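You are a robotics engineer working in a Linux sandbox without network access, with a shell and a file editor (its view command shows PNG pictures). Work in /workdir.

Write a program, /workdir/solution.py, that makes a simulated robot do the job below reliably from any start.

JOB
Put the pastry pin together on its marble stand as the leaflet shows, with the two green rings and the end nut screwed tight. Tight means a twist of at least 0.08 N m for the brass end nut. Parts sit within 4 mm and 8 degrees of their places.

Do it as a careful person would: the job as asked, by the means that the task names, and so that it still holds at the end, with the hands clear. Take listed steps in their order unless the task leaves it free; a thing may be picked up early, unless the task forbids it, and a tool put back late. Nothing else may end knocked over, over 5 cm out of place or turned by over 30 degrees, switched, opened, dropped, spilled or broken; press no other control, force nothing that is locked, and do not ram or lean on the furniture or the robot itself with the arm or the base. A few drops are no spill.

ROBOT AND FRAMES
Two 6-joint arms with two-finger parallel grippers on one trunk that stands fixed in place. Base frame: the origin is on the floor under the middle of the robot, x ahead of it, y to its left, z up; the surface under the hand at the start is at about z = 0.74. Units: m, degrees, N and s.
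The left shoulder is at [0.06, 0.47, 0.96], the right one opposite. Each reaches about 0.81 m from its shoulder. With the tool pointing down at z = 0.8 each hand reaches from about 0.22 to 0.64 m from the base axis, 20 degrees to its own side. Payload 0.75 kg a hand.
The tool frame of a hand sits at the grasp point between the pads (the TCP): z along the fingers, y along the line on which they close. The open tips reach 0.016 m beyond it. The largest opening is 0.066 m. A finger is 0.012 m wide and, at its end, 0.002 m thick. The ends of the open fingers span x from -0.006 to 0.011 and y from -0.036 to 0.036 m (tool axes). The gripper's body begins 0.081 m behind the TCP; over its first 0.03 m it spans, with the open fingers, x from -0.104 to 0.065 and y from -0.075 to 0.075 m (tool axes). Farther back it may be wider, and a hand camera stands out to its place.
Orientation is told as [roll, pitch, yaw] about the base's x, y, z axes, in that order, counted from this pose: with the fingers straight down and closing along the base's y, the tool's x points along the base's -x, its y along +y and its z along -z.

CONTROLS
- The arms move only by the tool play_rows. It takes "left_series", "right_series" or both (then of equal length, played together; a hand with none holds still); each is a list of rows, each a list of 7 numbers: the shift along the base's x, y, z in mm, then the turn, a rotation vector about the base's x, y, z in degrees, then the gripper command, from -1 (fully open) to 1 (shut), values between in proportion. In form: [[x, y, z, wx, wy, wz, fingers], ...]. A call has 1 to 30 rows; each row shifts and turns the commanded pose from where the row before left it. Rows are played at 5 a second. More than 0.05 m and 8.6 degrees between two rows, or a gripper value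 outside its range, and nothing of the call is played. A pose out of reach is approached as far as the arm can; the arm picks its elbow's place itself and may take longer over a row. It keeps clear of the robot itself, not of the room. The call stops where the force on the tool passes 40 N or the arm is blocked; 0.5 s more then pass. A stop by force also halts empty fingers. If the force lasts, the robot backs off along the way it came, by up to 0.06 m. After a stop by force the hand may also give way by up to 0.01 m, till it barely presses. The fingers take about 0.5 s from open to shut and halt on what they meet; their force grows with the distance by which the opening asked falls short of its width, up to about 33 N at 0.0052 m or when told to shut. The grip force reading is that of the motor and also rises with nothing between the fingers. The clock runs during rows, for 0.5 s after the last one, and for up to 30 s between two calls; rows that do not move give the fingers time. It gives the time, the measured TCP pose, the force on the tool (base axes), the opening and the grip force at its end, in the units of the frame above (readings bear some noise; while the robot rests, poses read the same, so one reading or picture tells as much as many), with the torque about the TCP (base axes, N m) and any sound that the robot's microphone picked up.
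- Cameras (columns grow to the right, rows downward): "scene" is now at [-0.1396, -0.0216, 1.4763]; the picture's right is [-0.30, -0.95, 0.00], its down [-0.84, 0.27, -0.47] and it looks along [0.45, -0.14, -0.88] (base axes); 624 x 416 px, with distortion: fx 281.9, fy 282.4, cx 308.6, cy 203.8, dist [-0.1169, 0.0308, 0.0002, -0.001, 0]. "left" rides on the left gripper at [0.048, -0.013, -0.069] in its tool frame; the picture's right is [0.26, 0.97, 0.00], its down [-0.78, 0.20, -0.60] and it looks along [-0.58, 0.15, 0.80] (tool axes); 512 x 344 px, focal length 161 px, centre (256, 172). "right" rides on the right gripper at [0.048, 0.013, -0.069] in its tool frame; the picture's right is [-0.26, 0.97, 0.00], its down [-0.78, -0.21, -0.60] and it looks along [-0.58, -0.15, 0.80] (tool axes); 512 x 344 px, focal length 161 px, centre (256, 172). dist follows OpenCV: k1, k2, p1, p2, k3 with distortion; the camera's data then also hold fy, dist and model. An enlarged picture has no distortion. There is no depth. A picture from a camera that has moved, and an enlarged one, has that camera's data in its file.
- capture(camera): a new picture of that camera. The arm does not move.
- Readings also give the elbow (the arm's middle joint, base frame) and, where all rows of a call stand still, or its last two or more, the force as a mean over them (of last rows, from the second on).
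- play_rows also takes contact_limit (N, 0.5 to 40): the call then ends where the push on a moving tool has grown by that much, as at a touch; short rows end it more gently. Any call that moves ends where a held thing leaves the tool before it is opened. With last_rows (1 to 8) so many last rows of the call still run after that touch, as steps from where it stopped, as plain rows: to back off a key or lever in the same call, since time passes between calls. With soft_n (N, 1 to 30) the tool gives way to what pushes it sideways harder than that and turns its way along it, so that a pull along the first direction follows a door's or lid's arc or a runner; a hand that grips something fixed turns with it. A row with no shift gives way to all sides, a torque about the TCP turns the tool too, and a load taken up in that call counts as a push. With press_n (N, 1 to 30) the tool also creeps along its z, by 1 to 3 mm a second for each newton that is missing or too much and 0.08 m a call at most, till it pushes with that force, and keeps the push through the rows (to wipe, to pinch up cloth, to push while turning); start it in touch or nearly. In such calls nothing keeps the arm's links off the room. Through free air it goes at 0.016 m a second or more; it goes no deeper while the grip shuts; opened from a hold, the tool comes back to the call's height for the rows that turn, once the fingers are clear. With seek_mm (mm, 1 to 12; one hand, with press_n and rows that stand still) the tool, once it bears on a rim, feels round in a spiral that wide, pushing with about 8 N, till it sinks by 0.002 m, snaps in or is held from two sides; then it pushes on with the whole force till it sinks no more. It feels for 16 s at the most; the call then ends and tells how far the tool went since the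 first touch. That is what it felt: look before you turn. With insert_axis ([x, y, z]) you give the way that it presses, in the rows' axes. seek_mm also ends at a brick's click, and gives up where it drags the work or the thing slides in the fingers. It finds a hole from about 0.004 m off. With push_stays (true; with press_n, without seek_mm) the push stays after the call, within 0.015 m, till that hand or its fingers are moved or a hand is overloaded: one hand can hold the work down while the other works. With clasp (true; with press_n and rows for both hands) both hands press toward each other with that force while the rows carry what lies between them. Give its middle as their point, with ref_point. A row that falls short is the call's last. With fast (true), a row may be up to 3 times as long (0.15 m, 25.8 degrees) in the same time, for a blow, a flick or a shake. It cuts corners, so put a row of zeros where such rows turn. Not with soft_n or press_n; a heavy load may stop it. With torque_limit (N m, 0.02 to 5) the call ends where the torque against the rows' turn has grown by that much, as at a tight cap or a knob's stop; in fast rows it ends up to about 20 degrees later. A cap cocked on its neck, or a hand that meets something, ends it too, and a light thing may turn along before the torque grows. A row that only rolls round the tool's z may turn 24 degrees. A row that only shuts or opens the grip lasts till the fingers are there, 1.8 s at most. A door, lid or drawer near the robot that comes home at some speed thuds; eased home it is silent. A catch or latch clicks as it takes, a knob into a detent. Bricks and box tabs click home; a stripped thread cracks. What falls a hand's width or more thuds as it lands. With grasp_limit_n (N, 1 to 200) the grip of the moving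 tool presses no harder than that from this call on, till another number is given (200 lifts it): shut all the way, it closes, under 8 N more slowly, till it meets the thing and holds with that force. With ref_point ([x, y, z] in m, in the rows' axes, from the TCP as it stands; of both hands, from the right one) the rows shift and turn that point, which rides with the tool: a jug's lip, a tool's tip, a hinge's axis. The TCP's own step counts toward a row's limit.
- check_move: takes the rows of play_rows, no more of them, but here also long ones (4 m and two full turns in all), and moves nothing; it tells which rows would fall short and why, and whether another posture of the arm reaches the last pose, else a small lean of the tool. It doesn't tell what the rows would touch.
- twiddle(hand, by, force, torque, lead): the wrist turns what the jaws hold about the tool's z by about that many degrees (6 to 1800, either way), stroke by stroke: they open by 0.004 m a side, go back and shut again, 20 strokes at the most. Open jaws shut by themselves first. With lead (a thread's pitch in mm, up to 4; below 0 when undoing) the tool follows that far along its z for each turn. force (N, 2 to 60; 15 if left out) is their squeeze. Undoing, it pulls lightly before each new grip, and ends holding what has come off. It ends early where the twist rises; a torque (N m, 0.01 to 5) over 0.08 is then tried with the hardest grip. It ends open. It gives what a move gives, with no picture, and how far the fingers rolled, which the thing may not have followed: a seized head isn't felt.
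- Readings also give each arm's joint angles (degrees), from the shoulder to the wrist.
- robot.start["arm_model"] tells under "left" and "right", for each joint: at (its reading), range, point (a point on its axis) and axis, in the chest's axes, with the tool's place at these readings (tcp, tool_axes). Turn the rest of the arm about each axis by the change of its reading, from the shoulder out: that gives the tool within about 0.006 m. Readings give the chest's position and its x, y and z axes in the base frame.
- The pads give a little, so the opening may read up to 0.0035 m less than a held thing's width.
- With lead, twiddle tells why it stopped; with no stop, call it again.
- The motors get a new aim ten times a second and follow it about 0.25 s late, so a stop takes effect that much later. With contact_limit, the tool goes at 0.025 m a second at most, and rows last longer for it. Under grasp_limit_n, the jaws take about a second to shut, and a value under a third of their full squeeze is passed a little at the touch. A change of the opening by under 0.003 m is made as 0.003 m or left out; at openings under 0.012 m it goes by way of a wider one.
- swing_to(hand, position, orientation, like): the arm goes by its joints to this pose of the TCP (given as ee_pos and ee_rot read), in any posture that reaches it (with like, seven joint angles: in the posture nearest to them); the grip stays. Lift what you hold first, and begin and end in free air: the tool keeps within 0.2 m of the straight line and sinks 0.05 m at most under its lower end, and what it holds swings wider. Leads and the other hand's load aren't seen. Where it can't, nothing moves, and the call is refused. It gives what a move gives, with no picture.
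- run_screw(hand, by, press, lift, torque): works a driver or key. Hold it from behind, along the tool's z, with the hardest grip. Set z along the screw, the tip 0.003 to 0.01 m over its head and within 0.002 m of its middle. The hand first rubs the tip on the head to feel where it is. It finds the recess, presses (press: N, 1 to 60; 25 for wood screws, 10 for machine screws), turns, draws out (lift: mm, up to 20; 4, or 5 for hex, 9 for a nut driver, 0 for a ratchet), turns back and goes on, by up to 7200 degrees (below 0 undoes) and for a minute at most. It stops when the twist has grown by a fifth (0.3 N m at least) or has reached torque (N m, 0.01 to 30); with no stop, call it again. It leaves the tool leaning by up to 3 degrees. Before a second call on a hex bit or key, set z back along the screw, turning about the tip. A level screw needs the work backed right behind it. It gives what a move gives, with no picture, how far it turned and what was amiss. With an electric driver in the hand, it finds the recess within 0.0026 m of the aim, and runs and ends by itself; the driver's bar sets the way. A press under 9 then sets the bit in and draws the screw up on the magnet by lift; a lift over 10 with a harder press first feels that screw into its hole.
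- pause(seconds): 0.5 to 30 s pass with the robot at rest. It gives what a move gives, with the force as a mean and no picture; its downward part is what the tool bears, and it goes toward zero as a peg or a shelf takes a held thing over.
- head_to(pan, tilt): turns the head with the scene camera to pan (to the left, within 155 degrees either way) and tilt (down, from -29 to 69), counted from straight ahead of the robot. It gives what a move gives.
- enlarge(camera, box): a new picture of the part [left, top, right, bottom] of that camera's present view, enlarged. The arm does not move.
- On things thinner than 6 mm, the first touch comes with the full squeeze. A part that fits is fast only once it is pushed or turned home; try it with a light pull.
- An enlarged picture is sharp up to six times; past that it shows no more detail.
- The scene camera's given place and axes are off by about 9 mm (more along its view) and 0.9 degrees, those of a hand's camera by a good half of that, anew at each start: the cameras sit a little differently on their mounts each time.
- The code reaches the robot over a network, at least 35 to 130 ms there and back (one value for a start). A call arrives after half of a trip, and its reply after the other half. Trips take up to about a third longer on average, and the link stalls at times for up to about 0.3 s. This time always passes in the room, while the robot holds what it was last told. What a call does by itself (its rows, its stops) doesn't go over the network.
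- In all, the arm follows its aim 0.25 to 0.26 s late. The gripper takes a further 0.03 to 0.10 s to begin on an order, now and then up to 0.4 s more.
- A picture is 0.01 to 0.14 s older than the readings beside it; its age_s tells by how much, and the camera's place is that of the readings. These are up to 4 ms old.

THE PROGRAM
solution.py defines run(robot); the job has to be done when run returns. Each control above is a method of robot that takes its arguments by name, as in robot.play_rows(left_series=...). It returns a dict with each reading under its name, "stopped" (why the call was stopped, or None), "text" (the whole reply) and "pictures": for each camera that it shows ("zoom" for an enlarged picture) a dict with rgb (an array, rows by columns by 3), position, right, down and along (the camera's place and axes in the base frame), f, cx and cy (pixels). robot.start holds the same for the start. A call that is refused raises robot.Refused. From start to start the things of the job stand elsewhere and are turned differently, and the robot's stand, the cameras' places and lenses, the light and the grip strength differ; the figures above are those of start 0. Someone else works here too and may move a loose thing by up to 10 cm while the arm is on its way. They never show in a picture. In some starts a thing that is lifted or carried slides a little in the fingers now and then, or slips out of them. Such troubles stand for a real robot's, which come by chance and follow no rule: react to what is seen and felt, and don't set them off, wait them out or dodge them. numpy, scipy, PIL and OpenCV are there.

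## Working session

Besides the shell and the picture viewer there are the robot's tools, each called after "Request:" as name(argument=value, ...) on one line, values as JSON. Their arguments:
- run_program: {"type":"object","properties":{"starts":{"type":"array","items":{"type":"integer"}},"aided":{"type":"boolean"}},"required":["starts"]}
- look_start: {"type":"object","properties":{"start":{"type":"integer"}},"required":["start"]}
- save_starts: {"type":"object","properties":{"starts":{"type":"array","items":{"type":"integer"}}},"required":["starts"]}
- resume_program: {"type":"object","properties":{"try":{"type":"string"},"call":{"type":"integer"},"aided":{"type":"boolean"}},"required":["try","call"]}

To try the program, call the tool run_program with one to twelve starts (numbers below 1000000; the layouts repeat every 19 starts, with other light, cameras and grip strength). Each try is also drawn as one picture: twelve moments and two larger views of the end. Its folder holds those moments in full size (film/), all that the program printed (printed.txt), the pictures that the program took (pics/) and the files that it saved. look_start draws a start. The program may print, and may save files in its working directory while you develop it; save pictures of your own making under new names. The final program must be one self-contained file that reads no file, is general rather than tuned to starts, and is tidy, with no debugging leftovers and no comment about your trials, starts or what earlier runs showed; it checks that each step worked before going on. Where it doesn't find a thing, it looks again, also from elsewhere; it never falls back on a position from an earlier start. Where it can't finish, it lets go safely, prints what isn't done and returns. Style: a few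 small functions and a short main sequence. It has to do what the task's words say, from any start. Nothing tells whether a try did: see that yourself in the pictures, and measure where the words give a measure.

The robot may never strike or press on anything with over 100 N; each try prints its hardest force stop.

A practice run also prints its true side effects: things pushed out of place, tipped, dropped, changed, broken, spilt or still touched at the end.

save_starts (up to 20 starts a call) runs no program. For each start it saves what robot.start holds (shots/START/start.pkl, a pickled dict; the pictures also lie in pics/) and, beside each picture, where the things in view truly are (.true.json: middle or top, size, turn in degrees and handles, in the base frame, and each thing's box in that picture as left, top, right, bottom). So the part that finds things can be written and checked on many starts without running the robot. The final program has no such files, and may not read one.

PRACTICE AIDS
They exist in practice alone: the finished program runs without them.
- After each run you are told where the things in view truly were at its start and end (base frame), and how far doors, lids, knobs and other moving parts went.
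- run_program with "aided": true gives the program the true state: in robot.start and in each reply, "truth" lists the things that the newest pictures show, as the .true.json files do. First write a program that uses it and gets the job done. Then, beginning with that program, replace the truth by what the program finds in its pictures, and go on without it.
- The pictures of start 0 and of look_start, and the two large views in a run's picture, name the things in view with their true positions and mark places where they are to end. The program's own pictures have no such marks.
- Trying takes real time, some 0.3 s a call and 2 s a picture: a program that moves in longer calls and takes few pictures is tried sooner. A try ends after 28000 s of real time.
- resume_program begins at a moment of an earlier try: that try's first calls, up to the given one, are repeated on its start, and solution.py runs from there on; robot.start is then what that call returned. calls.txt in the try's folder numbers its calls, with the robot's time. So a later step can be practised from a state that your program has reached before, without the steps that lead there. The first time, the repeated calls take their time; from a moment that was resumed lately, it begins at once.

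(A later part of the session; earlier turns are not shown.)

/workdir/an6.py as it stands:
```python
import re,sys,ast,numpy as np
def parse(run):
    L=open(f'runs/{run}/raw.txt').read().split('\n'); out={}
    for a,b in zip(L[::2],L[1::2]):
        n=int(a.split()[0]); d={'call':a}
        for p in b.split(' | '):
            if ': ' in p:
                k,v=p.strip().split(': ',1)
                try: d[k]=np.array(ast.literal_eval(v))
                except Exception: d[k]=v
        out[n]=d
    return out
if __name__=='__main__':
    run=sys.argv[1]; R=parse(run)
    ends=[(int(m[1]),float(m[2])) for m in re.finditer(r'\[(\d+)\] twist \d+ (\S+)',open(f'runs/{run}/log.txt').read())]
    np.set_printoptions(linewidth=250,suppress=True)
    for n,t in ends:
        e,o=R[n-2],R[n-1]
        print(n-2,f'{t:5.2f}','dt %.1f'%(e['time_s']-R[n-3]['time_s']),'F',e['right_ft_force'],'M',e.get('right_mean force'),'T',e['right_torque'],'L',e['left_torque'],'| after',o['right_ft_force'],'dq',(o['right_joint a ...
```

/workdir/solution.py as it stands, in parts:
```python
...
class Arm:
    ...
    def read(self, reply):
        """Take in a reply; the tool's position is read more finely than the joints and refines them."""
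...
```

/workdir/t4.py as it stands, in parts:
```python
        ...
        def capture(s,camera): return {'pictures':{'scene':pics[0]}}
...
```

Request:
resume_program(try="064_start2008", call=470, aided=true)

```text
start 2008: the program ran to its end; ended at 916 s after 1 calls; force stops 0; side effects: pin axle is still touched; pin nut is still touched; picture: runs/072_start2008/film.png
truly, at the start (base frame, m): marble pin stand middle [0.568, -0.005, 0.762], turned 99.0 degrees; pin barrel middle [0.466, 0.035, 0.781], turned -179.0 degrees; green gauge ring middle [0.542, 0.11, 0.744], turned 89.0 degrees; green gauge ring middle [0.486, -0.217, 0.744], turned -167.0 degrees; handled axle middle [0.399, -0.017, 0.766], turned 87.0 degrees; loose pin handle middle [0.452, 0.235, 0.775], turned -152.0 degrees; brass end nut middle [0.362, 0.23, 0.749], turned 49.0 degrees; notched rest middle [0.437, -0.016, 0.754], turned -89.0 degrees; orange gauge ring middle [0.575, -0.195, 0.744], turned -90.0 degrees; tamarind ball middle [0.49, 0.367, 0.755], turned -97.0 degrees; orange gauge ring middle [0.575, 0.265, 0.744], turned -90.0 degrees; pastry pin leaflet middle [0.747, -0.033, 0.873], turned -94.0 degrees
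truly, at the end (base frame, m): marble pin stand middle [0.568, -0.006, 0.762], turned 98.0 degrees; pin barrel middle [0.568, -0.007, 0.79], turned 129.0 degrees; green gauge ring middle [0.556, 0.077, 0.789], turned -172.0 degrees; green gauge ring middle [0.581, -0.09, 0.789], turned -172.0 degrees; handled axle middle [0.568, -0.006, 0.789], turned 8.0 degrees; loose pin handle middle [0.549, 0.117, 0.789], turned 9.0 degrees; brass end nut middle [0.543, 0.16, 0.789], turned 8.0 degrees; orange gauge ring middle [0.575, -0.195, 0.744], turned -90.0 degrees; orange gauge ring middle [0.575, 0.265, 0.744], turned -90.0 degrees; pastry pin leaflet middle [0.747, -0.033, 0.873], turned -94.0 degrees; notched rest middle [0.436, -0.016, 0.754], turned -89.0 degrees; coconut tart middle [0.575, 0.367, 0.751], turned -90.0 degrees; tamarind ball middle [0.49, 0.367, 0.755], turned -97.0 degrees; pink coconut square middle [0.66, 0.367, 0.754], turned -83.0 degrees; coconut drop middle [0.575, 0.443, 0.754], turned -90.0 degrees; coconut tart middle [0.49, 0.443, 0.751], turned -97.0 degrees
start [0.05 0.04] 0.047 [0.2, 0.5, -1.1] [-13.4, -8.8, 2.7] [-12.68, -7.73, 2.0] [0.02, -0.15, 0.03] [34.4, 58.1, 0.0, 46.8, -8.6, 63.2, -62.7] 0.024
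[0.07 0.07] 0.067 [-0.2, -0.2, -0.9] [-12.9, -7.4, 2.2] [-13.6, -8.34, 1.97] [0.02, -0.17, -0.01] [34.4, 58.1, 0.0, 46.8, -8.6, 63.3, -62.7] 0.024
```

Request:
resume_program(try="064_start2008", call=474, aided=true)

```text
start 2008: the program ran to its end; ended at 926 s after 1 calls; force stops 0; side effects: pin axle is still touched; pin nut is still touched; picture: runs/073_start2008/film.png
truly, at the start (base frame, m): marble pin stand middle [0.568, -0.005, 0.762], turned 99.0 degrees; pin barrel middle [0.466, 0.035, 0.781], turned -179.0 degrees; green gauge ring middle [0.542, 0.11, 0.744], turned 89.0 degrees; green gauge ring middle [0.486, -0.217, 0.744], turned -167.0 degrees; handled axle middle [0.399, -0.017, 0.766], turned 87.0 degrees; loose pin handle middle [0.452, 0.235, 0.775], turned -152.0 degrees; brass end nut middle [0.362, 0.23, 0.749], turned 49.0 degrees; notched rest middle [0.437, -0.016, 0.754], turned -89.0 degrees; orange gauge ring middle [0.575, -0.195, 0.744], turned -90.0 degrees; tamarind ball middle [0.49, 0.367, 0.755], turned -97.0 degrees; orange gauge ring middle [0.575, 0.265, 0.744], turned -90.0 degrees; pastry pin leaflet middle [0.747, -0.033, 0.873], turned -94.0 degrees
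truly, at the end (base frame, m): marble pin stand middle [0.568, -0.006, 0.762], turned 98.0 degrees; pin barrel middle [0.568, -0.007, 0.79], turned -174.0 degrees; green gauge ring middle [0.556, 0.077, 0.789], turned -172.0 degrees; green gauge ring middle [0.581, -0.09, 0.789], turned -172.0 degrees; handled axle middle [0.567, -0.006, 0.789], turned 8.0 degrees; loose pin handle middle [0.549, 0.117, 0.789], turned -172.0 degrees; brass end nut middle [0.543, 0.161, 0.789], turned 8.0 degrees; orange gauge ring middle [0.575, -0.195, 0.744], turned -90.0 degrees; notched rest middle [0.436, -0.016, 0.754], turned -89.0 degrees; pastry pin leaflet middle [0.747, -0.033, 0.873], turned -94.0 degrees; coconut tart middle [0.575, 0.367, 0.751], turned -90.0 degrees; tamarind ball middle [0.49, 0.367, 0.755], turned -97.0 degrees; pink coconut square middle [0.66, 0.367, 0.754], turned -83.0 degrees; coconut drop middle [0.575, 0.443, 0.754], turned -90.0 degrees; coconut tart middle [0.49, 0.443, 0.751], turned -97.0 degrees; pink coconut square middle [0.66, 0.443, 0.754], turned -83.0 degrees
start [-0.    0.03] 0.015 [0.4, 0.6, -1.0] [-13.9, -9.6, 1.8] [-12.99, -8.33, 0.94] [-0.02, -0.15, 0.06] [34.4, 58.7, 0.0, 45.8, -8.8, 64.2, -62.5] 0.024
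[0.04 0.  ] 0.023 [0.0, 0.0, -1.3] [-13.9, -9.5, 0.7] [-14.02, -8.98, 0.99] [0.0, -0.12, 0.09] [34.4, 58.7, 0.0, 45.8, -8.8, 64.3, -62.5] 0.024
```

```bash
cd /workdir && cp final_v2.py solution.py
```

```text
(no output)
```

```bash
cd /workdir && md5sum solution.py final_v2.py && grep -n "^AXLE\|^HANDLE\|^NUT\|^RING\|^BARREL\|KNOB\|^GRIP" -A1 solution.py | head -50; grep -n "^class Grip" -A22 solution.py; grep -n "^def finger_shape" -A16 solution.py; grep -n "^def cost" -A32 solution.py; grep -n "def drag" -A16 solution.py
```

```text
33ce124f8ae84dd28bca88b4f8cf6254  solution.py
33ce124f8ae84dd28bca88b4f8cf6254  final_v2.py
194:BARREL = Lathe([(-z, r) for z, r in SPIGOT[::-1]] + SPIGOT, [(-90, 8), (-84, 4.4), (84, 4.4), (90, 8)])
195:RING = Lathe([(-4.5, 28), (4.5, 28)], [(-4.5, 16.7), (-3.2, 15.4), (3.2, 15.4), (4.5, 16.7)])
196:KNOB = [(0, 19), (5, 19), (5.01, 12.5), (67.7, 12.5), (70, 11)]
197:HANDLE = Lathe(KNOB, [(0, 7.3), (5, 4.5), (70, 4.5)])
198:AXLE = Lathe([(-260, 3), (-259, 4), (-0.01, 4)] + KNOB)
199:AXLE_END = Lathe([(-28, 4), (-0.01, 4)] + KNOB)
200:NUT = Lathe([(0, 13.1), (10.2, 13.1), (14.2, 10.9), (18, 0)], [(0, 5.5), (1.2, 4.3), (12, 4.3), (12.1, 0)])
201-BULK = Solid([grid([-28, 24], [-75, 75], [-110, -81]), grid([40, 66], [-24, 24], [-90, -65]),
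--
997:BARREL_GRIPS = [Grip(0, tilt, 5, 48, 66) for tilt in (72, 90, 108, -72, -90, -108)]
998:RING_GRIP = Grip(3, 30, 12, 56, 66)
999-ROD_GRIPS = [Grip(-28, tilt, 5, 8, 34, abs(tilt - 90) / 5) for tilt in (90, 70, 110)]
1000:HANDLE_GRIPS = [Grip(56, 50, 8, 25, 50)] + [Grip(40, tilt, 8, 25, 50, 15) for tilt in (50, 70, 90, 110)]
1001:NUT_GRIPS = [Grip(6.3, tilt, 12, 26, 48, abs(tilt - 35) / 2) for tilt in (35, 50, 15, 60)]
1002-MOVING_GRIPS = {HANDLE: [Grip(56, tilt, 8, 25, 50) for tilt in (50, 90, 130)],
986:class Grip:
987-    """A way to hold a part that is `width` wide at `station`; `penalty` counts against choosing it."""
988-
989-    def __init__(self, station, tilt, depth, width, opening, penalty=0):
990-        self.pose = hold(station, tilt, (3, 0, depth))
991-        self.depth, self.width, self.opening, self.penalty = depth, width, opening, penalty
992-        lever = np.eye(6)
993-        lever[0, 4], lever[1, 3] = np.radians([-station, station])
994-        self.slack = lever @ spread(2, 0.6, 2, 0.5, 3, 0) @ lever.T
995-
996-
997-BARREL_GRIPS = [Grip(0, tilt, 5, 48, 66) for tilt in (72, 90, 108, -72, -90, -108)]
998-RING_GRIP = Grip(3, 30, 12, 56, 66)
999-ROD_GRIPS = [Grip(-28, tilt, 5, 8, 34, abs(tilt - 90) / 5) for tilt in (90, 70, 110)]
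1000-HANDLE_GRIPS = [Grip(56, 50, 8, 25, 50)] + [Grip(40, tilt, 8, 25, 50, 15) for tilt in (50, 70, 90, 110)]
1001-NUT_GRIPS = [Grip(6.3, tilt, 12, 26, 48, abs(tilt - 35) / 2) for tilt in (35, 50, 15, 60)]
1002-MOVING_GRIPS = {HANDLE: [Grip(56, tilt, 8, 25, 50) for tilt in (50, 90, 130)],
1003-                NUT: [Grip(6.3, tilt, 12, 26, 48) for tilt in (35, 15, 85, 135)]}
1004-TURNING_GRIPS = [Grip(50, tilt, 8, 25, 40) for tilt in (95, 80, 65, 50)]
1005-PRESSING_GRIPS = [Grip(0, tilt, 15.5, 12, 40, (50 - tilt) / 2) for tilt in (50, 30)]
1006-MOST_COST, HANDY_HEADING = 70, 235
1007-
1008-
170:def finger_shape(opening):
171-    marks = np.array([[9.0, 0.12, 15.84], [-0.8, 0, 15.41], [3.0, 1.58, -2.51], [-21.6, 4.96, -50],
172-                      [20.2, 3.62, -38], [13.1, 3.46, -45], [-12.6, 5.12, -52], [8.7, 0.79, 17],
173-                      [20.6, 21.87, -38]])
174-    body = np.vstack([grid([-0.8, 9], [0.3, 2], [15.5]), grid([-21, 24], [5.3, 24], [-48]),
175-                      grid([36], [6, 24], [-55]), grid([-20, 30], [7, 25], [-81])])
176-    pieces, lines = [], []
177-    for mirror in ([1, 1, 1], [1, -1, 1]):
178-        pieces.append((body + [0, opening / 2, 0]) * mirror)
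179-        lines += list(((marks + [0, opening / 2, 0]) * mirror)[[[0, 1], [1, 3], [0, 4], [2, 5], [2, 6], [7, 8]]])
180-    return Solid(pieces, lines)
181-
182-
183-def leaflet_shape():
184-    """A card with a printed frame; it leans back by 30 degrees from its lower edge."""
185-    lean, lines = turn(z=30), []
186-    for y, z in ((2, 210), (2, -210), (9.5, 202), (9.5, -202)):
873:def cost(arm, tool, fingers, obstacles):
874-    """How cramped and how strained the arm is with its tool at this pose."""
875-    q = arm.solve(tool)
876-    if q is None or heights(tool, BULK).min() < 8:
877-        return np.inf
878-    known, clutter = [clearance(tool, points, fingers, BULK) for points in obstacles]
879-    known[2:] = np.minimum(known[2:], heights(tool, BULK))
880-    crowding = [((ROOM - room).clip(0) ** 2).sum() / 10 + 30 * (room < 1).sum() for room in (known, clutter)]
881-    strain = (q - q.clip(*EASY_RANGE)) * [1, 3, 1, 1, 2, 1]
882-    scraping = (1 - heights(tool, fingers)).clip(0).sum()
883-    return crowding[0] + crowding[1] / 4 + 4 * scraping + (strain ** 2).sum() / 25 + norm(q - arm.home) / 100
884-
885-
886-def best_spin(arm, places, held, obstacles, opening):
887-    """The cheapest turn about the part's axis for taking it through the places, and its cost."""
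888-    fingers, costs = finger_shape(opening), []
889-    for spin in range(0, 360, 10):
890-        tools = [place @ turn(z=spin) @ inv(held) for place in places]
891-        reached = all(arm.solve(tool) is not None and arm.solve(lifted(tool, 50)) is not None for tool in tools)
892-        costs.append((max(cost(arm, tool, fingers, obstacles) for tool in tools) if reached else np.inf, spin))
893-    return min(costs)
894-
895-
896-def lifted(tool, rise):
897-    """The tool's pose moved upward, square to the line on which the fingers close."""
898-    return pose(unit([0, 0, 1] - tool[2, 1] * tool[:3, 1]) * rise) @ tool
899-
900-
901-def travel(bench, arm, target):
902-    """Swing the arm to the target on the lowest way that keeps clear of things."""
903-    goal, points = arm.solve(target), np.vstack(bench.obstacles(arm.load))
904-    if goal is None:
905-        raise Trouble(f'the {arm.name} arm cannot reach its goal')
355:    def drag(self, way, stride=2):
356-        """Shift the tool against friction: what it falls short by is added to the aim."""
357-        start, extra = self.pose, 1.5
358-        for _ in range(4):
359-            self.line(pose(way + unit(way) * extra) @ start, stride, learn=False)
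360-            short = (way - gap(start, self.pose)[:3]) @ unit(way)
361-            extra += min(short, 3)
362-            if short < 0.8:
363-                break
364-        self.relax()
365-
366-    def sweep(self, stops):
367-        """The path through these postures; the tool's point goes straight wherever the joints can follow."""
368-        path = [self.joints]
369-        for stop in stops:
370-            way = stop - path[-1]
371-            pace = max(norm(gap(self.forward(q), self.forward(q + way / 20)) / ([28] * 3 + [6] * 3))
```

View /workdir/runs/066_start2008/pics/752_right.png

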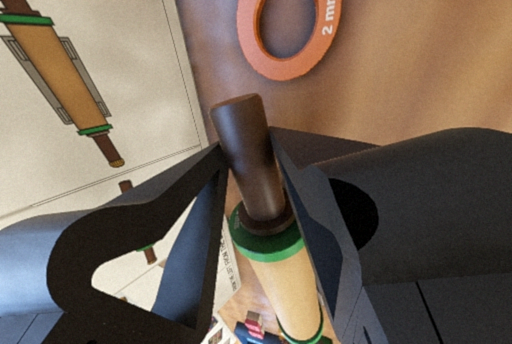

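```bash
cd /workdir && cat > src/x_r3.py <<'EOF'
import numpy as np
from scipy.spatial.transform import Rotation as Ro
def tool(r, h):
    return Ro.from_euler('xyz', r[h + '_ee_rot'], degrees=True).as_matrix() @ np.diag([-1, 1, -1])
def run(robot):
    r = robot.start
    ax = np.array([-25, 167, 0.]); ax /= np.linalg.norm(ax)
    def felt(r, d):
        out = []
        for h, depth, side in (('left', 0.012, 1), ('right', 0.008 - d / 1000, -1)):
            lever = -tool(r, h)[:, 2] * depth
            out.append((np.array(r[h + '_torque']) + np.cross(lever, r[h + '_ft_force'])) @ ax * side)
        return f"{np.round(out, 2)} w{r['right_gripper_width'] * 1000:.1f}"
    print('start', felt(r, 0))
    still = lambda g, n=3: [[0] * 6 + [g]] * n
    def roll(r, deg, g, d):
        ref = list(tool(r, 'right')[:, 2] * (0.008 - d / 1000))
        return robot.play_rows(right_series=[[0, 0, 0, *(5 * np.sign(deg) * ax), g]] * (abs(deg) // 5) + still(g, 2), ref_point=ref)
    now = 0
    for d in (0, 4, 8, 12, -3, 0):
        r = robot.play_rows(right_series=still(-0.21))
        r = robot.play_rows(right_series=[[*(tool(r, 'right')[:, 2] * (d - now)), 0, 0, 0, -0.21]] + still(-0.21, 2))
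        now = d
        for k in range(4):
            r = robot.play_rows(right_series=still(-0.21))
            r = roll(r, -55, -0.21, d)
            r = roll(r, 15, -0.21, d)
            if k: r = robot.play_rows(right_series=still(1))
            line = [felt(r, d)]
            for _ in range(2):
                r = roll(r, 20, 1 if k else -0.21, d)
                line.append(felt(r, d))
            print(d, k, *line, r['right_ee_pos'], r['left_ft_force'], flush=True)
        robot.capture(camera='right')
EOF
cp src/x_r3.py solution.py
```

```text
(no output)
```

Request:
resume_program(try="064_start2008", call=694, aided=true)

```text
start 2008: the program ran to its end; ended at 1718 s after 156 calls; force stops 0; side effects: pin axle is still touched; pin nut is still touched; picture: runs/074_start2008/film.png
truly, at the start (base frame, m): marble pin stand middle [0.568, -0.005, 0.762], turned 99.0 degrees; pin barrel middle [0.466, 0.035, 0.781], turned -179.0 degrees; green gauge ring middle [0.542, 0.11, 0.744], turned 89.0 degrees; green gauge ring middle [0.486, -0.217, 0.744], turned -167.0 degrees; handled axle middle [0.399, -0.017, 0.766], turned 87.0 degrees; loose pin handle middle [0.452, 0.235, 0.775], turned -152.0 degrees; brass end nut middle [0.362, 0.23, 0.749], turned 49.0 degrees; notched rest middle [0.437, -0.016, 0.754], turned -89.0 degrees; orange gauge ring middle [0.575, -0.195, 0.744], turned -90.0 degrees; tamarind ball middle [0.49, 0.367, 0.755], turned -97.0 degrees; orange gauge ring middle [0.575, 0.265, 0.744], turned -90.0 degrees; pastry pin leaflet middle [0.747, -0.033, 0.873], turned -94.0 degrees
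truly, at the end (base frame, m): marble pin stand middle [0.566, -0.007, 0.762], turned 98.0 degrees; pin barrel middle [0.564, -0.013, 0.794], turned -73.0 degrees; green gauge ring middle [0.553, 0.071, 0.79], turned -178.0 degrees; green gauge ring middle [0.575, -0.098, 0.796], turned -174.0 degrees; handled axle middle [0.563, -0.009, 0.794], turned 61.0 degrees; loose pin handle middle [0.547, 0.111, 0.789], turned -177.0 degrees; brass end nut middle [0.542, 0.155, 0.788], turned 11.0 degrees; orange gauge ring middle [0.575, -0.195, 0.744], turned -90.0 degrees; notched rest middle [0.436, -0.016, 0.754], turned -89.0 degrees; pastry pin leaflet middle [0.747, -0.033, 0.873], turned -94.0 degrees; coconut tart middle [0.575, 0.367, 0.751], turned -90.0 degrees; tamarind ball middle [0.49, 0.367, 0.755], turned -97.0 degrees; pink coconut square middle [0.66, 0.367, 0.754], turned -83.0 degrees; coconut drop middle [0.575, 0.443, 0.754], turned -90.0 degrees; coconut tart middle [0.49, 0.443, 0.751], turned -97.0 degrees; pink coconut square middle [0.66, 0.443, 0.754], turned -83.0 degrees
start [0.12 0.32] w24.0
0 0 [0.09 0.05] w40.3 [0.05 0.15] w40.0 [0.03 0.2 ] w40.0 [0.585, -0.1455, 0.7959] [-0.7, -0.8, -0.7]
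0 1 [ 0.11 -0.03] w24.0 [0.07 0.24] w24.3 [0.15 0.45] w24.0 [0.5819, -0.1345, 0.8004] [0.2, -1.3, -0.9]
0 2 [ 0.06 -0.01] w24.0 [0.11 0.05] w23.0 [0.09 0.44] w21.4 [0.5804, -0.136, 0.7958] [0.2, -1.3, -1.2]
0 3 [-0.02 -0.05] w24.0 [0.04 0.15] w23.4 [0.09 0.46] w21.4 [0.5807, -0.136, 0.7956] [-0.2, -0.6, -0.3]
4 0 [-0.    0.09] w40.6 [0.03 0.11] w40.3 [0.04 0.17] w40.3 [0.5857, -0.1462, 0.7922] [-0.2, -0.9, -0.3]
4 1 [0.02 0.02] w22.4 [0.13 0.34] w21.4 [0.11 0.41] w20.5 [0.5811, -0.1358, 0.7923] [1.3, -1.5, -1.2]
4 2 [0.03 0.08] w22.1 [0.14 0.26] w21.4 [0.07 0.38] w20.5 [0.5813, -0.1361, 0.792] [0.1, -1.8, -0.4]
4 3 [0.16 0.21] w22.1 [0.14 0.23] w21.4 [0.11 0.38] w20.5 [0.5806, -0.1359, 0.7925] [0.6, -1.8, -0.5]
8 0 [0.12 0.06] w39.7 [0.08 0.11] w39.7 [0.04 0.13] w39.7 [0.5862, -0.1457, 0.7875] [0.0, -1.2, -1.1]
8 1 [0.05 0.14] w21.4 [0.16 0.28] w20.8 [0.09 0.35] w19.8 [0.5822, -0.1363, 0.788] [0.8, -1.2, -0.3]
8 2 [0.11 0.21] w21.1 [0.13 0.23] w20.8 [0.03 0.18] w19.8 [0.5821, -0.1363, 0.7879] [0.3, -1.0, -1.7]
8 3 [0.04 0.16] w21.4 [0.15 0.31] w20.8 [0.08 0.39] w19.5 [0.5818, -0.1363, 0.788] [0.3, -2.1, -1.3]
12 0 [0.06 0.08] w40.0 [0.05 0.05] w39.7 [0.03 0.01] w39.7 [0.5863, -0.1463, 0.7837] [-0.8, -1.0, -1.4]
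12 1 [0.07 0.13] w20.5 [0.12 0.22] w19.5 [0.11 0.28] w18.6 [0.583, -0.1367, 0.7834] [-0.9, -1.5, -1.2]
12 2 [0.04 0.14] w20.2 [0.16 0.27] w19.5 [0.1 0.3] w18.6 [0.5828, -0.1367, 0.7837] [-0.5, -2.2, -1.5]
12 3 [0.07 0.11] w20.2 [0.15 0.25] w19.5 [0.09 0.28] w18.6 [0.5825, -0.1363, 0.7837] [0.6, -2.0, -1.8]
-3 0 [0.08 0.15] w39.7 [0.09 0.16] w39.4 [0.02 0.27] w39.4 [0.5832, -0.1462, 0.7986] [-1.2, -0.8, -0.3]
-3 1 [ 0.07 -0.  ] w24.3 [0.14 0.25] w24.3 [0.12 0.4 ] w24.0 [0.5799, -0.1345, 0.801] [0.7, -2.5, 0.3]
-3 2 [0.06 0.17] w24.3 [0.11 0.29] w24.3 [0.11 0.12] w24.0 [0.5798, -0.1342, 0.8012] [-0.2, -0.1, -0.9]
-3 3 [0.07 0.09] w24.3 [0.09 0.28] w24.3 [0.16 0.52] w24.0 [0.58, -0.135, 0.8011] [0.7, -1.8, 0.5]
0 0 [0.11 0.1 ] w40.3 [0.06 0.13] w40.0 [0.12 0.23] w40.0 [0.5834, -0.1453, 0.7954] [0.0, -0.2, -0.6]
0 1 [0.06 0.09] w23.0 [0.14 0.33] w21.4 [0.11 0.43] w20.8 [0.5791, -0.1369, 0.7949] [0.4, -1.5, -0.5]
0 2 [0.04 0.08] w23.0 [0.13 0.39] w21.4 [0.09 0.46] w20.8 [0.5798, -0.1355, 0.7947] [-0.8, -1.2, -1.2]
0 3 [0.1  0.03] w23.0 [0.15 0.35] w21.4 [0.09 0.46] w20.8 [0.5792, -0.1359, 0.7946] [0.3, -2.4, -1.2]
```

```bash
cd /workdir && cp final_v2.py solution.py && cat runs/074_start2008/printed.txt; ls runs/074_start2008/pics
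```

```text
start [0.12 0.32] w24.0
0 0 [0.09 0.05] w40.3 [0.05 0.15] w40.0 [0.03 0.2 ] w40.0 [0.585, -0.1455, 0.7959] [-0.7, -0.8, -0.7]
0 1 [ 0.11 -0.03] w24.0 [0.07 0.24] w24.3 [0.15 0.45] w24.0 [0.5819, -0.1345, 0.8004] [0.2, -1.3, -0.9]
0 2 [ 0.06 -0.01] w24.0 [0.11 0.05] w23.0 [0.09 0.44] w21.4 [0.5804, -0.136, 0.7958] [0.2, -1.3, -1.2]
0 3 [-0.02 -0.05] w24.0 [0.04 0.15] w23.4 [0.09 0.46] w21.4 [0.5807, -0.136, 0.7956] [-0.2, -0.6, -0.3]
4 0 [-0.    0.09] w40.6 [0.03 0.11] w40.3 [0.04 0.17] w40.3 [0.5857, -0.1462, 0.7922] [-0.2, -0.9, -0.3]
4 1 [0.02 0.02] w22.4 [0.13 0.34] w21.4 [0.11 0.41] w20.5 [0.5811, -0.1358, 0.7923] [1.3, -1.5, -1.2]
4 2 [0.03 0.08] w22.1 [0.14 0.26] w21.4 [0.07 0.38] w20.5 [0.5813, -0.1361, 0.792] [0.1, -1.8, -0.4]
4 3 [0.16 0.21] w22.1 [0.14 0.23] w21.4 [0.11 0.38] w20.5 [0.5806, -0.1359, 0.7925] [0.6, -1.8, -0.5]
8 0 [0.12 0.06] w39.7 [0.08 0.11] w39.7 [0.04 0.13] w39.7 [0.5862, -0.1457, 0.7875] [0.0, -1.2, -1.1]
8 1 [0.05 0.14] w21.4 [0.16 0.28] w20.8 [0.09 0.35] w19.8 [0.5822, -0.1363, 0.788] [0.8, -1.2, -0.3]
8 2 [0.11 0.21] w21.1 [0.13 0.23] w20.8 [0.03 0.18] w19.8 [0.5821, -0.1363, 0.7879] [0.3, -1.0, -1.7]
8 3 [0.04 0.16] w21.4 [0.15 0.31] w20.8 [0.08 0.39] w19.5 [0.5818, -0.1363, 0.788] [0.3, -2.1, -1.3]
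12 0 [0.06 0.08] w40.0 [0.05 0.05] w39.7 [0.03 0.01] w39.7 [0.5863, -0.1463, 0.7837] [-0.8, -1.0, -1.4]
12 1 [0.07 0.13] w20.5 [0.12 0.22] w19.5 [0.11 0.28] w18.6 [0.583, -0.1367, 0.7834] [-0.9, -1.5, -1.2]
12 2 [0.04 0.14] w20.2 [0.16 0.27] w19.5 [0.1 0.3] w18.6 [0.5828, -0.1367, 0.7837] [-0.5, -2.2, -1.5]
12 3 [0.07 0.11] w20.2 [0.15 0.25] w19.5 [0.09 0.28] w18.6 [0.5825, -0.1363, 0.7837] [0.6, -2.0, -1.8]
-3 0 [0.08 0.15] w39.7 [0.09 0.16] w39.4 [0.02 0.27] w39.4 [0.5832, -0.1462, 0.7986] [-1.2, -0.8, -0.3]
-3 1 [ 0.07 -0.  ] w24.3 [0.14 0.25] w24.3 [0.12 0.4 ] w24.0 [0.5799, -0.1345, 0.801] [0.7, -2.5, 0.3]
-3 2 [0.06 0.17] w24.3 [0.11 0.29] w24.3 [0.11 0.12] w24.0 [0.5798, -0.1342, 0.8012] [-0.2, -0.1, -0.9]
-3 3 [0.07 0.09] w24.3 [0.09 0.28] w24.3 [0.16 0.52] w24.0 [0.58, -0.135, 0.8011] [0.7, -1.8, 0.5]
0 0 [0.11 0.1 ] w40.3 [0.06 0.13] w40.0 [0.12 0.23] w40.0 [0.5834, -0.1453, 0.7954] [0.0, -0.2, -0.6]
0 1 [0.06 0.09] w23.0 [0.14 0.33] w21.4 [0.11 0.43] w20.8 [0.5791, -0.1369, 0.7949] [0.4, -1.5, -0.5]
0 2 [0.04 0.08] w23.0 [0.13 0.39] w21.4 [0.09 0.46] w20.8 [0.5798, -0.1355, 0.7947] [-0.8, -1.2, -1.2]
0 3 [0.1  0.03] w23.0 [0.15 0.35] w21.4 [0.09 0.46] w20.8 [0.5792, -0.1359, 0.7946] [0.3, -2.4, -1.2]
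779_right.json
779_right.png
806_right.json
806_right.png
832_right.json
832_right.png
859_right.json
859_right.png
886_right.json
886_right.png
912_right.json
912_right.png
```

```bash
cd /workdir && md5sum solution.py && cat > an7.py <<'EOF'
import glob,re,os,numpy as np
from an6 import parse
np.set_printoptions(linewidth=250,suppress=True)
for d in sorted(glob.glob('runs/0[456]*')):
    run=d[5:]
    if not os.path.exists(d+'/raw.txt') or not os.path.exists(d+'/log.txt'): continue
    log=open(d+'/log.txt').read()
    ends=[(int(m[1]),int(m[2]),float(m[3])) for m in re.finditer(r'\[(\d+)\] twist (\d+) (\S+)',log)]
    if len(ends)<15: continue
    try: R=parse(run)
    except Exception as e: continue
    try:
        e=R[ends[-1][0]-2]
        base=[R[n-2] for n,_,_ in ends[-14:-5]]
        dT=lambda k:(e[k][1]-np.median([b[k][1] for b in base]))
        print(run,'aided' if 'TRUE [' in log else '     ',len(ends),ends[-1][1],[t for _,_,t in ends[-3:]],'F',e['left_grasp_force'],e['right_grasp_force'],'w',e['left_gripper_width'],e['right_gripper_width'],'rot',e['right_ee_rot'],'dL %.2f dR %.2f'%(dT('left_torque'),-dT('right_torque')))
    except Exception as x: print(run,'err',x)
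EOF
python3 an7.py
```

```text
33ce124f8ae84dd28bca88b4f8cf6254  solution.py
045_start21 aided 23 90 [0.08, 0.28, 0.17] F 32.5 33.1 w 0.025 0.0237 rot [ 29.9 -10.5  83.4] dL 0.13 dR 0.22
045_start58 aided 27 85 [0.07, 0.17, 0.24] F 32.5 32.8 w 0.0251 0.0239 rot [ 20.  -13.7  88.2] dL 0.21 dR 0.24
048_start19 aided 30 80 [0.16, 0.24, 0.15] F 32.8 33.0 w 0.025 0.0238 rot [20.4  3.4 94.3] dL 0.14 dR 0.18
048_start28 aided 35 65 [0.11, 0.22, 0.24] F 33.2 32.9 w 0.0249 0.0207 rot [ 1.5  6.8 91.7] dL 0.21 dR 0.29
048_start29 aided 34 70 [0.07, 0.14, 0.2] F 22.5 25.0 w 0.0251 0.024 rot [ 8.3 -9.1 89.9] dL 0.19 dR 0.30
048_start30 aided 27 85 [-0.02, 0.17, 0.29] F 28.8 28.9 w 0.0248 0.024 rot [19.6  2.9 91.4] dL 0.29 dR 0.21
049_start23 aided 49 75 [0.14, 0.12, 0.17] F 25.2 25.4 w 0.0251 0.024 rot [18.6 10.  93.3] dL 0.15 dR 0.15
049_start31 aided 27 85 [0.08, 0.18, 0.21] F 30.9 31.3 w 0.025 0.024 rot [19.6  5.1 97.4] dL 0.17 dR 0.20
049_start33 aided 30 75 [0.08, 0.15, 0.27] F 29.9 33.3 w 0.0251 0.0239 rot [11.2  5.2 94.1] dL 0.25 dR 0.28
049_start34 aided 38 60 [0.08, 0.27, 0.24] F 27.2 29.7 w 0.0252 0.0239 rot [-1.7 -7.6 99.1] dL 0.24 dR 0.28
049_start35 aided 30 75 [0.03, 0.11, 0.28] F 27.9 28.1 w 0.0252 0.0238 rot [13.3 -6.5 89. ] dL 0.20 dR 0.14
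049_start36 aided 38 60 [0.06, 0.23, 0.24] F 32.6 33.2 w 0.025 0.0238 rot [  2.7 -12.   78.7] dL 0.18 dR 0.30
049_start37 aided 33 70 [0.01, 0.18, 0.23] F 31.0 32.5 w 0.0249 0.0241 rot [18.2  4.9 90.2] dL 0.20 dR 0.15
049_start51 aided 40 55 [0.08, 0.06, 0.29] F 32.9 33.0 w 0.0248 0.0238 rot [ -9.    1.4 100.7] dL 0.26 dR 0.34
051_start106 aided 29 80 [0.04, 0.05, 0.28] F 33.0 33.0 w 0.0249 0.0238 rot [19.6  3.3 91.9] dL 0.19 dR 0.35
051_start128 aided 32 70 [0.0, 0.11, 0.11] F 24.7 24.9 w 0.025 0.024 rot [ 6.6  5.1 94.2] dL 0.07 dR 0.18
051_start135 aided 24 90 [-0.02, 0.03, 0.21] F 29.3 30.3 w 0.0248 0.0241 rot [29.9  2.6 90.1] dL 0.17 dR 0.28
054_start100 aided 33 70 [0.01, 0.15, 0.18] F 33.3 32.9 w 0.0248 0.024 rot [ 16.2 -10.4  80.3] dL 0.21 dR 0.16
054_start110 aided 37 60 [-0.0, 0.07, 0.22] F 33.2 33.4 w 0.0252 0.021 rot [-1.3 -6.7 95.8] dL 0.16 dR 0.32
054_start111 aided 29 75 [0.03, -0.0, 0.22] F 29.0 28.9 w 0.025 0.024 rot [13.3 -7.  88.6] dL 0.12 dR 0.31
054_start125 aided 26 85 [-0.04, 0.01, 0.27] F 32.7 33.0 w 0.0252 0.024 rot [19.6  3.1 91.6] dL 0.25 dR 0.28
054_start127 aided 44 50 [0.02, 0.05, 0.26] F 30.3 33.0 w 0.0252 0.0241 rot [-13.9   2.1  98.1] dL 0.18 dR 0.29
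054_start200 aided 32 70 [-0.01, 0.07, 0.17] F 30.0 33.2 w 0.0251 0.0238 rot [ 9.  -9.  89.1] dL 0.15 dR 0.18
054_start201 aided 26 85 [-0.01, 0.02, 0.26] F 29.9 32.6 w 0.0249 0.0238 rot [19.5  3.4 91.4] dL 0.22 dR 0.32
054_start202 aided 27 85 [-0.01, 0.17, 0.2] F 33.4 32.6 w 0.025 0.024 rot [19.1  5.3 97.1] dL 0.23 dR 0.18
054_start203 aided 44 50 [0.0, 0.13, 0.3] F 30.0 33.3 w 0.025 0.0239 rot [-14.3   1.9 100.5] dL 0.29 dR 0.30
054_start204 aided 33 70 [0.03, 0.15, 0.15] F 24.5 27.1 w 0.0252 0.0241 rot [ 6.   4.7 93.8] dL 0.20 dR 0.15
054_start205 aided 38 60 [0.05, 0.17, 0.25] F 30.0 33.7 w 0.0249 0.024 rot [-1.5 -7.4 98.6] dL 0.22 dR 0.28
055_start108 aided 45 50 [-0.01, 0.16, 0.14] F 33.0 33.3 w 0.025 0.024 rot [-14.1   1.9  99. ] dL 0.16 dR 0.13
055_start206 aided 31 75 [-0.02, 0.11, 0.28] F 30.9 31.0 w 0.0248 0.0238 rot [13.1 -7.3 89.1] dL 0.21 dR 0.32
055_start207 aided 41 55 [0.01, 0.2, 0.25] F 30.2 31.2 w 0.0248 0.0212 rot [ -2.1 -11.6  79.6] dL 0.27 dR 0.26
055_start208 aided 32 70 [0.01, 0.07, 0.17] F 21.1 21.2 w 0.025 0.0243 rot [18.2  5.5 90.3] dL 0.11 dR 0.23
055_start209 aided 27 85 [-0.03, 0.16, 0.18] F 32.4 32.5 w 0.0249 0.0241 rot [25.2  4.  91.1] dL 0.20 dR 0.16
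055_start210 aided 30 75 [-0.01, 0.07, 0.19] F 27.8 28.7 w 0.025 0.0242 rot [10.7  2.1 92.6] dL 0.20 dR 0.15
055_start211 aided 26 90 [0.05, 0.14, 0.17] F 29.9 33.1 w 0.0248 0.0238 rot [29.6  2.7 91.3] dL 0.20 dR 0.17
055_start212 aided 50 55 [-0.05, 0.24, 0.25] F 33.2 33.0 w 0.025 0.0238 rot [ 0.9 -0.5 96.6] dL 0.21 dR 0.29
055_start213 aided 39 70 [0.03, 0.09, 0.41] F 32.9 32.6 w 0.0251 0.0239 rot [13.7  9.9 95.6] dL 0.34 dR 0.43
057_start1002 aided 32 70 [0.0, 0.09, 0.26] F 22.2 22.2 w 0.0252 0.0241 rot [ 6.   4.9 93.3] dL 0.20 dR 0.30
057_start1004 aided 30 75 [-0.02, 0.06, 0.17] F 28.4 31.4 w 0.0251 0.0236 rot [13.8 -7.  87.8] dL 0.16 dR 0.24
057_start1009 aided 26 90 [0.02, 0.15, 0.12] F 20.9 23.2 w 0.0252 0.0241 rot [29.4  2.7 89.7] dL 0.11 dR 0.16
057_start1010 aided 66 35 [0.07, 0.08, 0.16] F 33.1 33.3 w 0.0251 0.0239 rot [-23.7  -0.9  97.8] dL 0.19 dR 0.10
057_start1011 aided 39 70 [0.0, 0.02, 0.28] F 31.0 33.2 w 0.0252 0.0241 rot [13.4 10.1 95.2] dL 0.22 dR 0.32
058_start1002 aided 33 70 [0.01, 0.16, 0.17] F 21.6 22.5 w 0.0252 0.0241 rot [ 6.3  4.6 93.6] dL 0.14 dR 0.20
058_start1004 aided 31 75 [0.0, 0.15, 0.07] F 28.1 31.2 w 0.0251 0.0239 rot [13.7 -7.  87.5] dL 0.05 dR 0.04
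058_start1009 aided 25 90 [0.06, 0.07, 0.2] F 23.2 22.3 w 0.0252 0.0241 rot [30.4  3.3 90.3] dL 0.21 dR 0.21
058_start1010 aided 40 55 [-0.0, -0.01, 0.25] F 32.7 32.8 w 0.0249 0.0239 rot [ 1.4 -0.4 95.9] dL 0.19 dR 0.29
058_start1011 aided 35 65 [0.02, 0.0, 0.28] F 33.1 32.6 w 0.0252 0.0241 rot [ 2.4 10.  92.4] dL 0.25 dR 0.36
058_start216 aided 25 90 [-0.05, 0.09, 0.16] F 33.2 33.3 w 0.025 0.0238 rot [27.8  3.2 94.7] dL 0.18 dR 0.14
058_start217 aided 28 80 [-0.02, 0.06, 0.19] F 33.0 32.6 w 0.025 0.0207 rot [ 14.    4.6 108.8] dL 0.15 dR 0.24
058_start218 aided 35 65 [0.05, 0.16, 0.14] F 29.2 29.3 w 0.0248 0.0238 rot [ 0.5  7.  92.1] dL 0.13 dR 0.11
058_start219 aided 34 65 [0.04, 0.02, 0.24] F 32.3 32.8 w 0.025 0.0237 rot [ 3.4 -9.6 90.9] dL 0.22 dR 0.28
061_start215 aided 32 70 [-0.01, 0.1, 0.32] F 33.1 32.9 w 0.025 0.0239 rot [ 8.   4.2 93.1] dL 0.26 dR 0.38
062_start1002 aided 38 70 [0.09, 0.12, 0.12] F 22.1 22.2 w 0.0252 0.0239 rot [ 6.2  5.2 93.7] dL 0.12 dR 0.11
062_start215 aided 32 70 [-0.02, 0.19, 0.27] F 31.7 33.7 w 0.025 0.024 rot [ 8.   3.9 94.4] dL 0.23 dR 0.32
062_start216 aided 26 90 [0.03, 0.27, -0.02] F 33.0 32.7 w 0.025 0.024 rot [27.8  3.1 93.6] dL -0.10 dR 0.08
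062_start304 aided 29 85 [-0.04, 0.17, 0.18] F 33.3 32.6 w 0.025 0.0238 rot [25.   3.4 90.9] dL 0.18 dR 0.20
062_start305 aided 32 70 [0.02, 0.1, 0.32] F 33.0 33.4 w 0.0248 0.0239 rot [10.9  1.5 92.3] dL 0.25 dR 0.38
062_start315 aided 30 80 [0.06, 0.11, 0.13] F 29.8 29.5 w 0.025 0.0239 rot [20.2  3.2 88.9] dL 0.16 dR 0.13
062_start316 aided 27 85 [-0.0, 0.18, 0.27] F 25.9 26.3 w 0.025 0.0241 rot [18.7  5.6 96.6] dL 0.25 dR 0.30
062_start317 aided 45 50 [0.03, 0.15, 0.18] F 24.0 24.4 w 0.0252 0.024 rot [-14.2   1.3  99. ] dL 0.16 dR 0.18
062_start319 aided 38 60 [-0.17, 0.22, 0.21] F 25.1 25.3 w 0.0251 0.0239 rot [-1.7 -7.8 98.6] dL 0.19 dR 0.21
062_start321 aided 37 60 [-0.02, 0.01, 0.25] F 33.0 33.5 w 0.0249 0.024 rot [  2.5 -12.1  78.5] dL 0.17 dR 0.28
062_start322 aided 33 70 [-0.03, 0.13, 0.16] F 33.1 33.5 w 0.0251 0.0239 rot [13.5 -9.5 89.8] dL 0.19 dR 0.14
063_start1004 aided 32 75 [0.11, 0.11, 0.16] F 29.8 31.0 w 0.0251 0.0239 rot [12.9 -7.1 88.5] dL 0.18 dR 0.14
063_start1010 aided 35 65 [0.05, 0.16, 0.17] F 29.3 33.4 w 0.0251 0.0239 rot [ 6.2 -0.4 93.7] dL 0.18 dR 0.15
063_start1011 aided 30 75 [-0.01, 0.11, 0.14] F 32.9 33.3 w 0.0252 0.0241 rot [13.2  9.6 94.7] dL 0.17 dR 0.12
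063_start216 aided 25 90 [-0.02, 0.11, 0.18] F 32.6 33.2 w 0.025 0.024 rot [27.6  2.9 94.8] dL 0.21 dR 0.17
063_start219 aided 32 70 [-0.01, 0.04, 0.23] F 33.0 33.4 w 0.025 0.0239 rot [ 8.5 -9.4 88.7] dL 0.28 dR 0.16
063_start309 aided 30 75 [-0.0, 0.08, 0.21] F 20.4 22.0 w 0.0253 0.0241 rot [ 15.8 -10.7  79.5] dL 0.16 dR 0.23
063_start315 aided 29 80 [0.01, 0.21, 0.21] F 30.0 29.8 w 0.025 0.0239 rot [19.6  3.5 91.6] dL 0.22 dR 0.23
063_start319 aided 37 60 [0.0, 0.06, 0.23] F 25.1 25.2 w 0.0251 0.0239 rot [-1.6 -7.7 97.7] dL 0.18 dR 0.26
```

```bash
cd /workdir && cat > an8.py <<'EOF'
import glob,re,os,numpy as np
rows=[]
for d in sorted(glob.glob('runs/0[456]*')):
    if not os.path.exists(d+'/log.txt'): continue
    log=open(d+'/log.txt').read()
    ends=[(int(m[1]),int(m[2]),float(m[3])) for m in re.finditer(r'\[(\d+)\] twist (\d+) (\S+)',log)]
    if len(ends)<15: continue
    raw=[0.]
    for _,_,v in ends[1:]:
        x=np.median(raw)+v
        for _ in range(20): x=np.median(raw+[x])+v
        raw.append(x)
    raw=np.array(raw); free=len(raw)-3
    m8=max(np.median(raw[max(0,k-8):k])-np.median(raw[:min(k,30)]) for k in range(8,free+1))
    m2=max(np.median(raw[k-2:k])-np.median(raw[:min(k,30)]) for k in range(2,free+1))
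    late=np.median(raw[free-10:free])-np.median(raw[:30])
    gaps=[b[0]-a[0] for a,b in zip(ends,ends[1:])]
    retry=max(gaps)>25
    rows.append((m8,m2,late,d[5:],retry))
    if retry or m8>0.03: print(d[5:],'retry' if retry else '',' '.join(('| ' if g>25 else '')+f'{v:.2f}' for v,g in zip(raw-np.median(raw[:30]),[0]+gaps)))
a=np.array([r[:3] for r in rows]); print(len(a),'m8',np.sort(a[:,0])[-5:].round(3),'m2',np.sort(a[:,1])[-5:].round(3),'late',a[:,2].mean().round(3),a[:,2].std().round(3),a[:,2].min().round(3))
EOF
python3 an8.py
```

```text
045_start21 retry -0.19 -0.11 -0.06 -0.09 -0.02 | -0.03 0.00 0.00 -0.05 0.02 0.01 0.00 0.00 -0.02 | -0.05 0.01 -0.05 -0.04 0.04 0.02 0.06 0.27 0.17
048_start28  -0.11 -0.04 0.02 -0.07 -0.10 -0.05 -0.04 -0.05 -0.01 -0.01 -0.01 -0.04 -0.00 0.00 0.08 0.05 0.03 0.07 0.05 0.02 0.05 -0.01 -0.02 0.01 0.07 0.01 0.10 0.07 0.06 0.00 0.00 0.02 0.11 0.23 0.25
049_start23 retry -0.06 -0.14 -0.04 -0.08 -0.07 -0.10 | -0.04 -0.00 -0.04 -0.02 -0.01 -0.01 0.02 -0.05 0.05 0.02 -0.01 0.00 0.05 0.03 0.01 0.04 -0.01 0.08 0.09 0.00 0.00 0.04 0.03 0.04 0.03 0.03 0.07 0.08 0.05 0.05 0.05 0.06 0.22 -0.02 | 0.19 0.19 0.05 0.13 0.12 0.14 0.17 0.15 0.20
049_start31  -0.13 -0.07 -0.04 -0.02 -0.01 -0.02 -0.01 -0.01 -0.03 -0.05 -0.01 0.02 0.00 0.04 0.01 0.06 0.03 -0.00 0.03 -0.03 0.00 0.06 0.01 0.08 0.08 0.18 0.21
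049_start33  -0.14 0.00 -0.16 -0.14 -0.06 -0.05 -0.10 -0.05 0.00 -0.01 -0.02 0.00 -0.03 0.03 -0.04 -0.02 0.01 0.03 0.03 0.00 0.04 0.04 -0.01 0.03 -0.01 -0.00 0.05 0.07 0.15 0.27
049_start35  -0.14 -0.14 -0.17 -0.10 -0.10 -0.06 -0.06 -0.06 -0.06 -0.17 -0.07 -0.06 0.03 0.01 0.01 0.01 -0.04 0.04 0.03 -0.00 0.03 0.00 0.03 0.01 0.07 0.05 -0.02 0.02 0.11 0.28
049_start36  -0.10 -0.04 -0.07 -0.07 -0.06 0.05 -0.03 0.04 -0.09 -0.19 -0.05 -0.03 0.00 0.02 -0.03 0.00 -0.00 0.02 0.06 0.00 0.00 -0.01 -0.00 0.00 0.04 0.08 -0.01 0.01 0.07 0.07 0.03 0.05 0.05 0.03 0.07 0.06 0.23 0.24
049_start51  -0.09 -0.09 -0.06 -0.03 -0.05 -0.04 0.00 -0.01 -0.03 0.00 0.02 -0.00 -0.00 0.01 -0.00 0.00 -0.04 0.05 0.04 -0.04 0.01 -0.00 -0.02 0.05 0.03 0.06 0.04 0.03 0.02 0.02 0.09 0.00 0.03 -0.06 0.08 0.03 0.09 0.08 0.06 0.29
055_start207  -0.03 -0.03 0.00 0.01 -0.01 0.04 0.01 0.00 -0.01 0.04 0.00 -0.02 -0.04 0.02 -0.03 -0.04 -0.00 0.02 -0.03 -0.00 0.04 -0.02 0.04 -0.00 0.01 0.05 -0.01 0.01 -0.00 0.06 0.03 0.05 0.00 0.02 0.03 0.01 0.04 0.03 0.02 0.21 0.26
055_start213  -0.04 -0.06 -0.05 -0.02 -0.01 -0.04 -0.05 0.01 0.00 0.04 0.03 0.04 0.03 0.06 0.02 0.00 0.05 -0.01 0.01 0.03 0.03 -0.01 -0.01 0.00 0.01 0.00 0.00 0.00 -0.01 0.03 0.01 0.01 0.00 0.00 -0.01 -0.03 0.03 0.09 0.41
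057_start1011  -0.04 -0.06 -0.01 -0.04 -0.01 -0.05 -0.03 -0.03 -0.00 -0.02 0.02 0.01 0.04 0.04 -0.00 0.01 0.05 -0.01 0.04 -0.01 0.02 0.01 0.03 -0.03 -0.01 0.00 0.05 0.02 0.03 0.03 0.03 -0.01 0.02 0.03 0.03 0.02 0.01 0.03 0.29
058_start1004  -0.06 0.00 -0.03 0.01 -0.04 -0.04 -0.12 -0.04 -0.02 -0.07 -0.07 -0.03 0.03 -0.07 0.08 0.01 -0.03 0.03 0.00 0.00 0.03 -0.03 0.00 0.02 0.01 0.03 0.04 0.00 0.00 0.15 0.07
062_start1002  0.01 0.01 -0.01 -0.01 -0.01 -0.01 -0.01 0.01 -0.06 0.01 -0.01 0.02 0.01 0.01 0.00 0.00 0.02 -0.02 0.02 0.00 -0.03 -0.01 0.01 0.00 0.03 0.02 0.02 0.00 -0.02 -0.01 0.00 0.11 0.07 0.08 0.12 0.09 0.12 0.12
062_start216 retry -0.01 -0.01 -0.01 -0.02 -0.03 0.02 -0.01 -0.03 0.01 0.00 0.02 0.02 0.00 0.02 -0.02 -0.03 0.01 -0.03 -0.03 0.03 0.01 0.03 -0.00 0.03 0.27 | -0.02
71 m8 [0.039 0.05  0.057 0.075 0.136] m2 [0.08  0.095 0.095 0.1   0.192] late 0.005 0.019 -0.022
```

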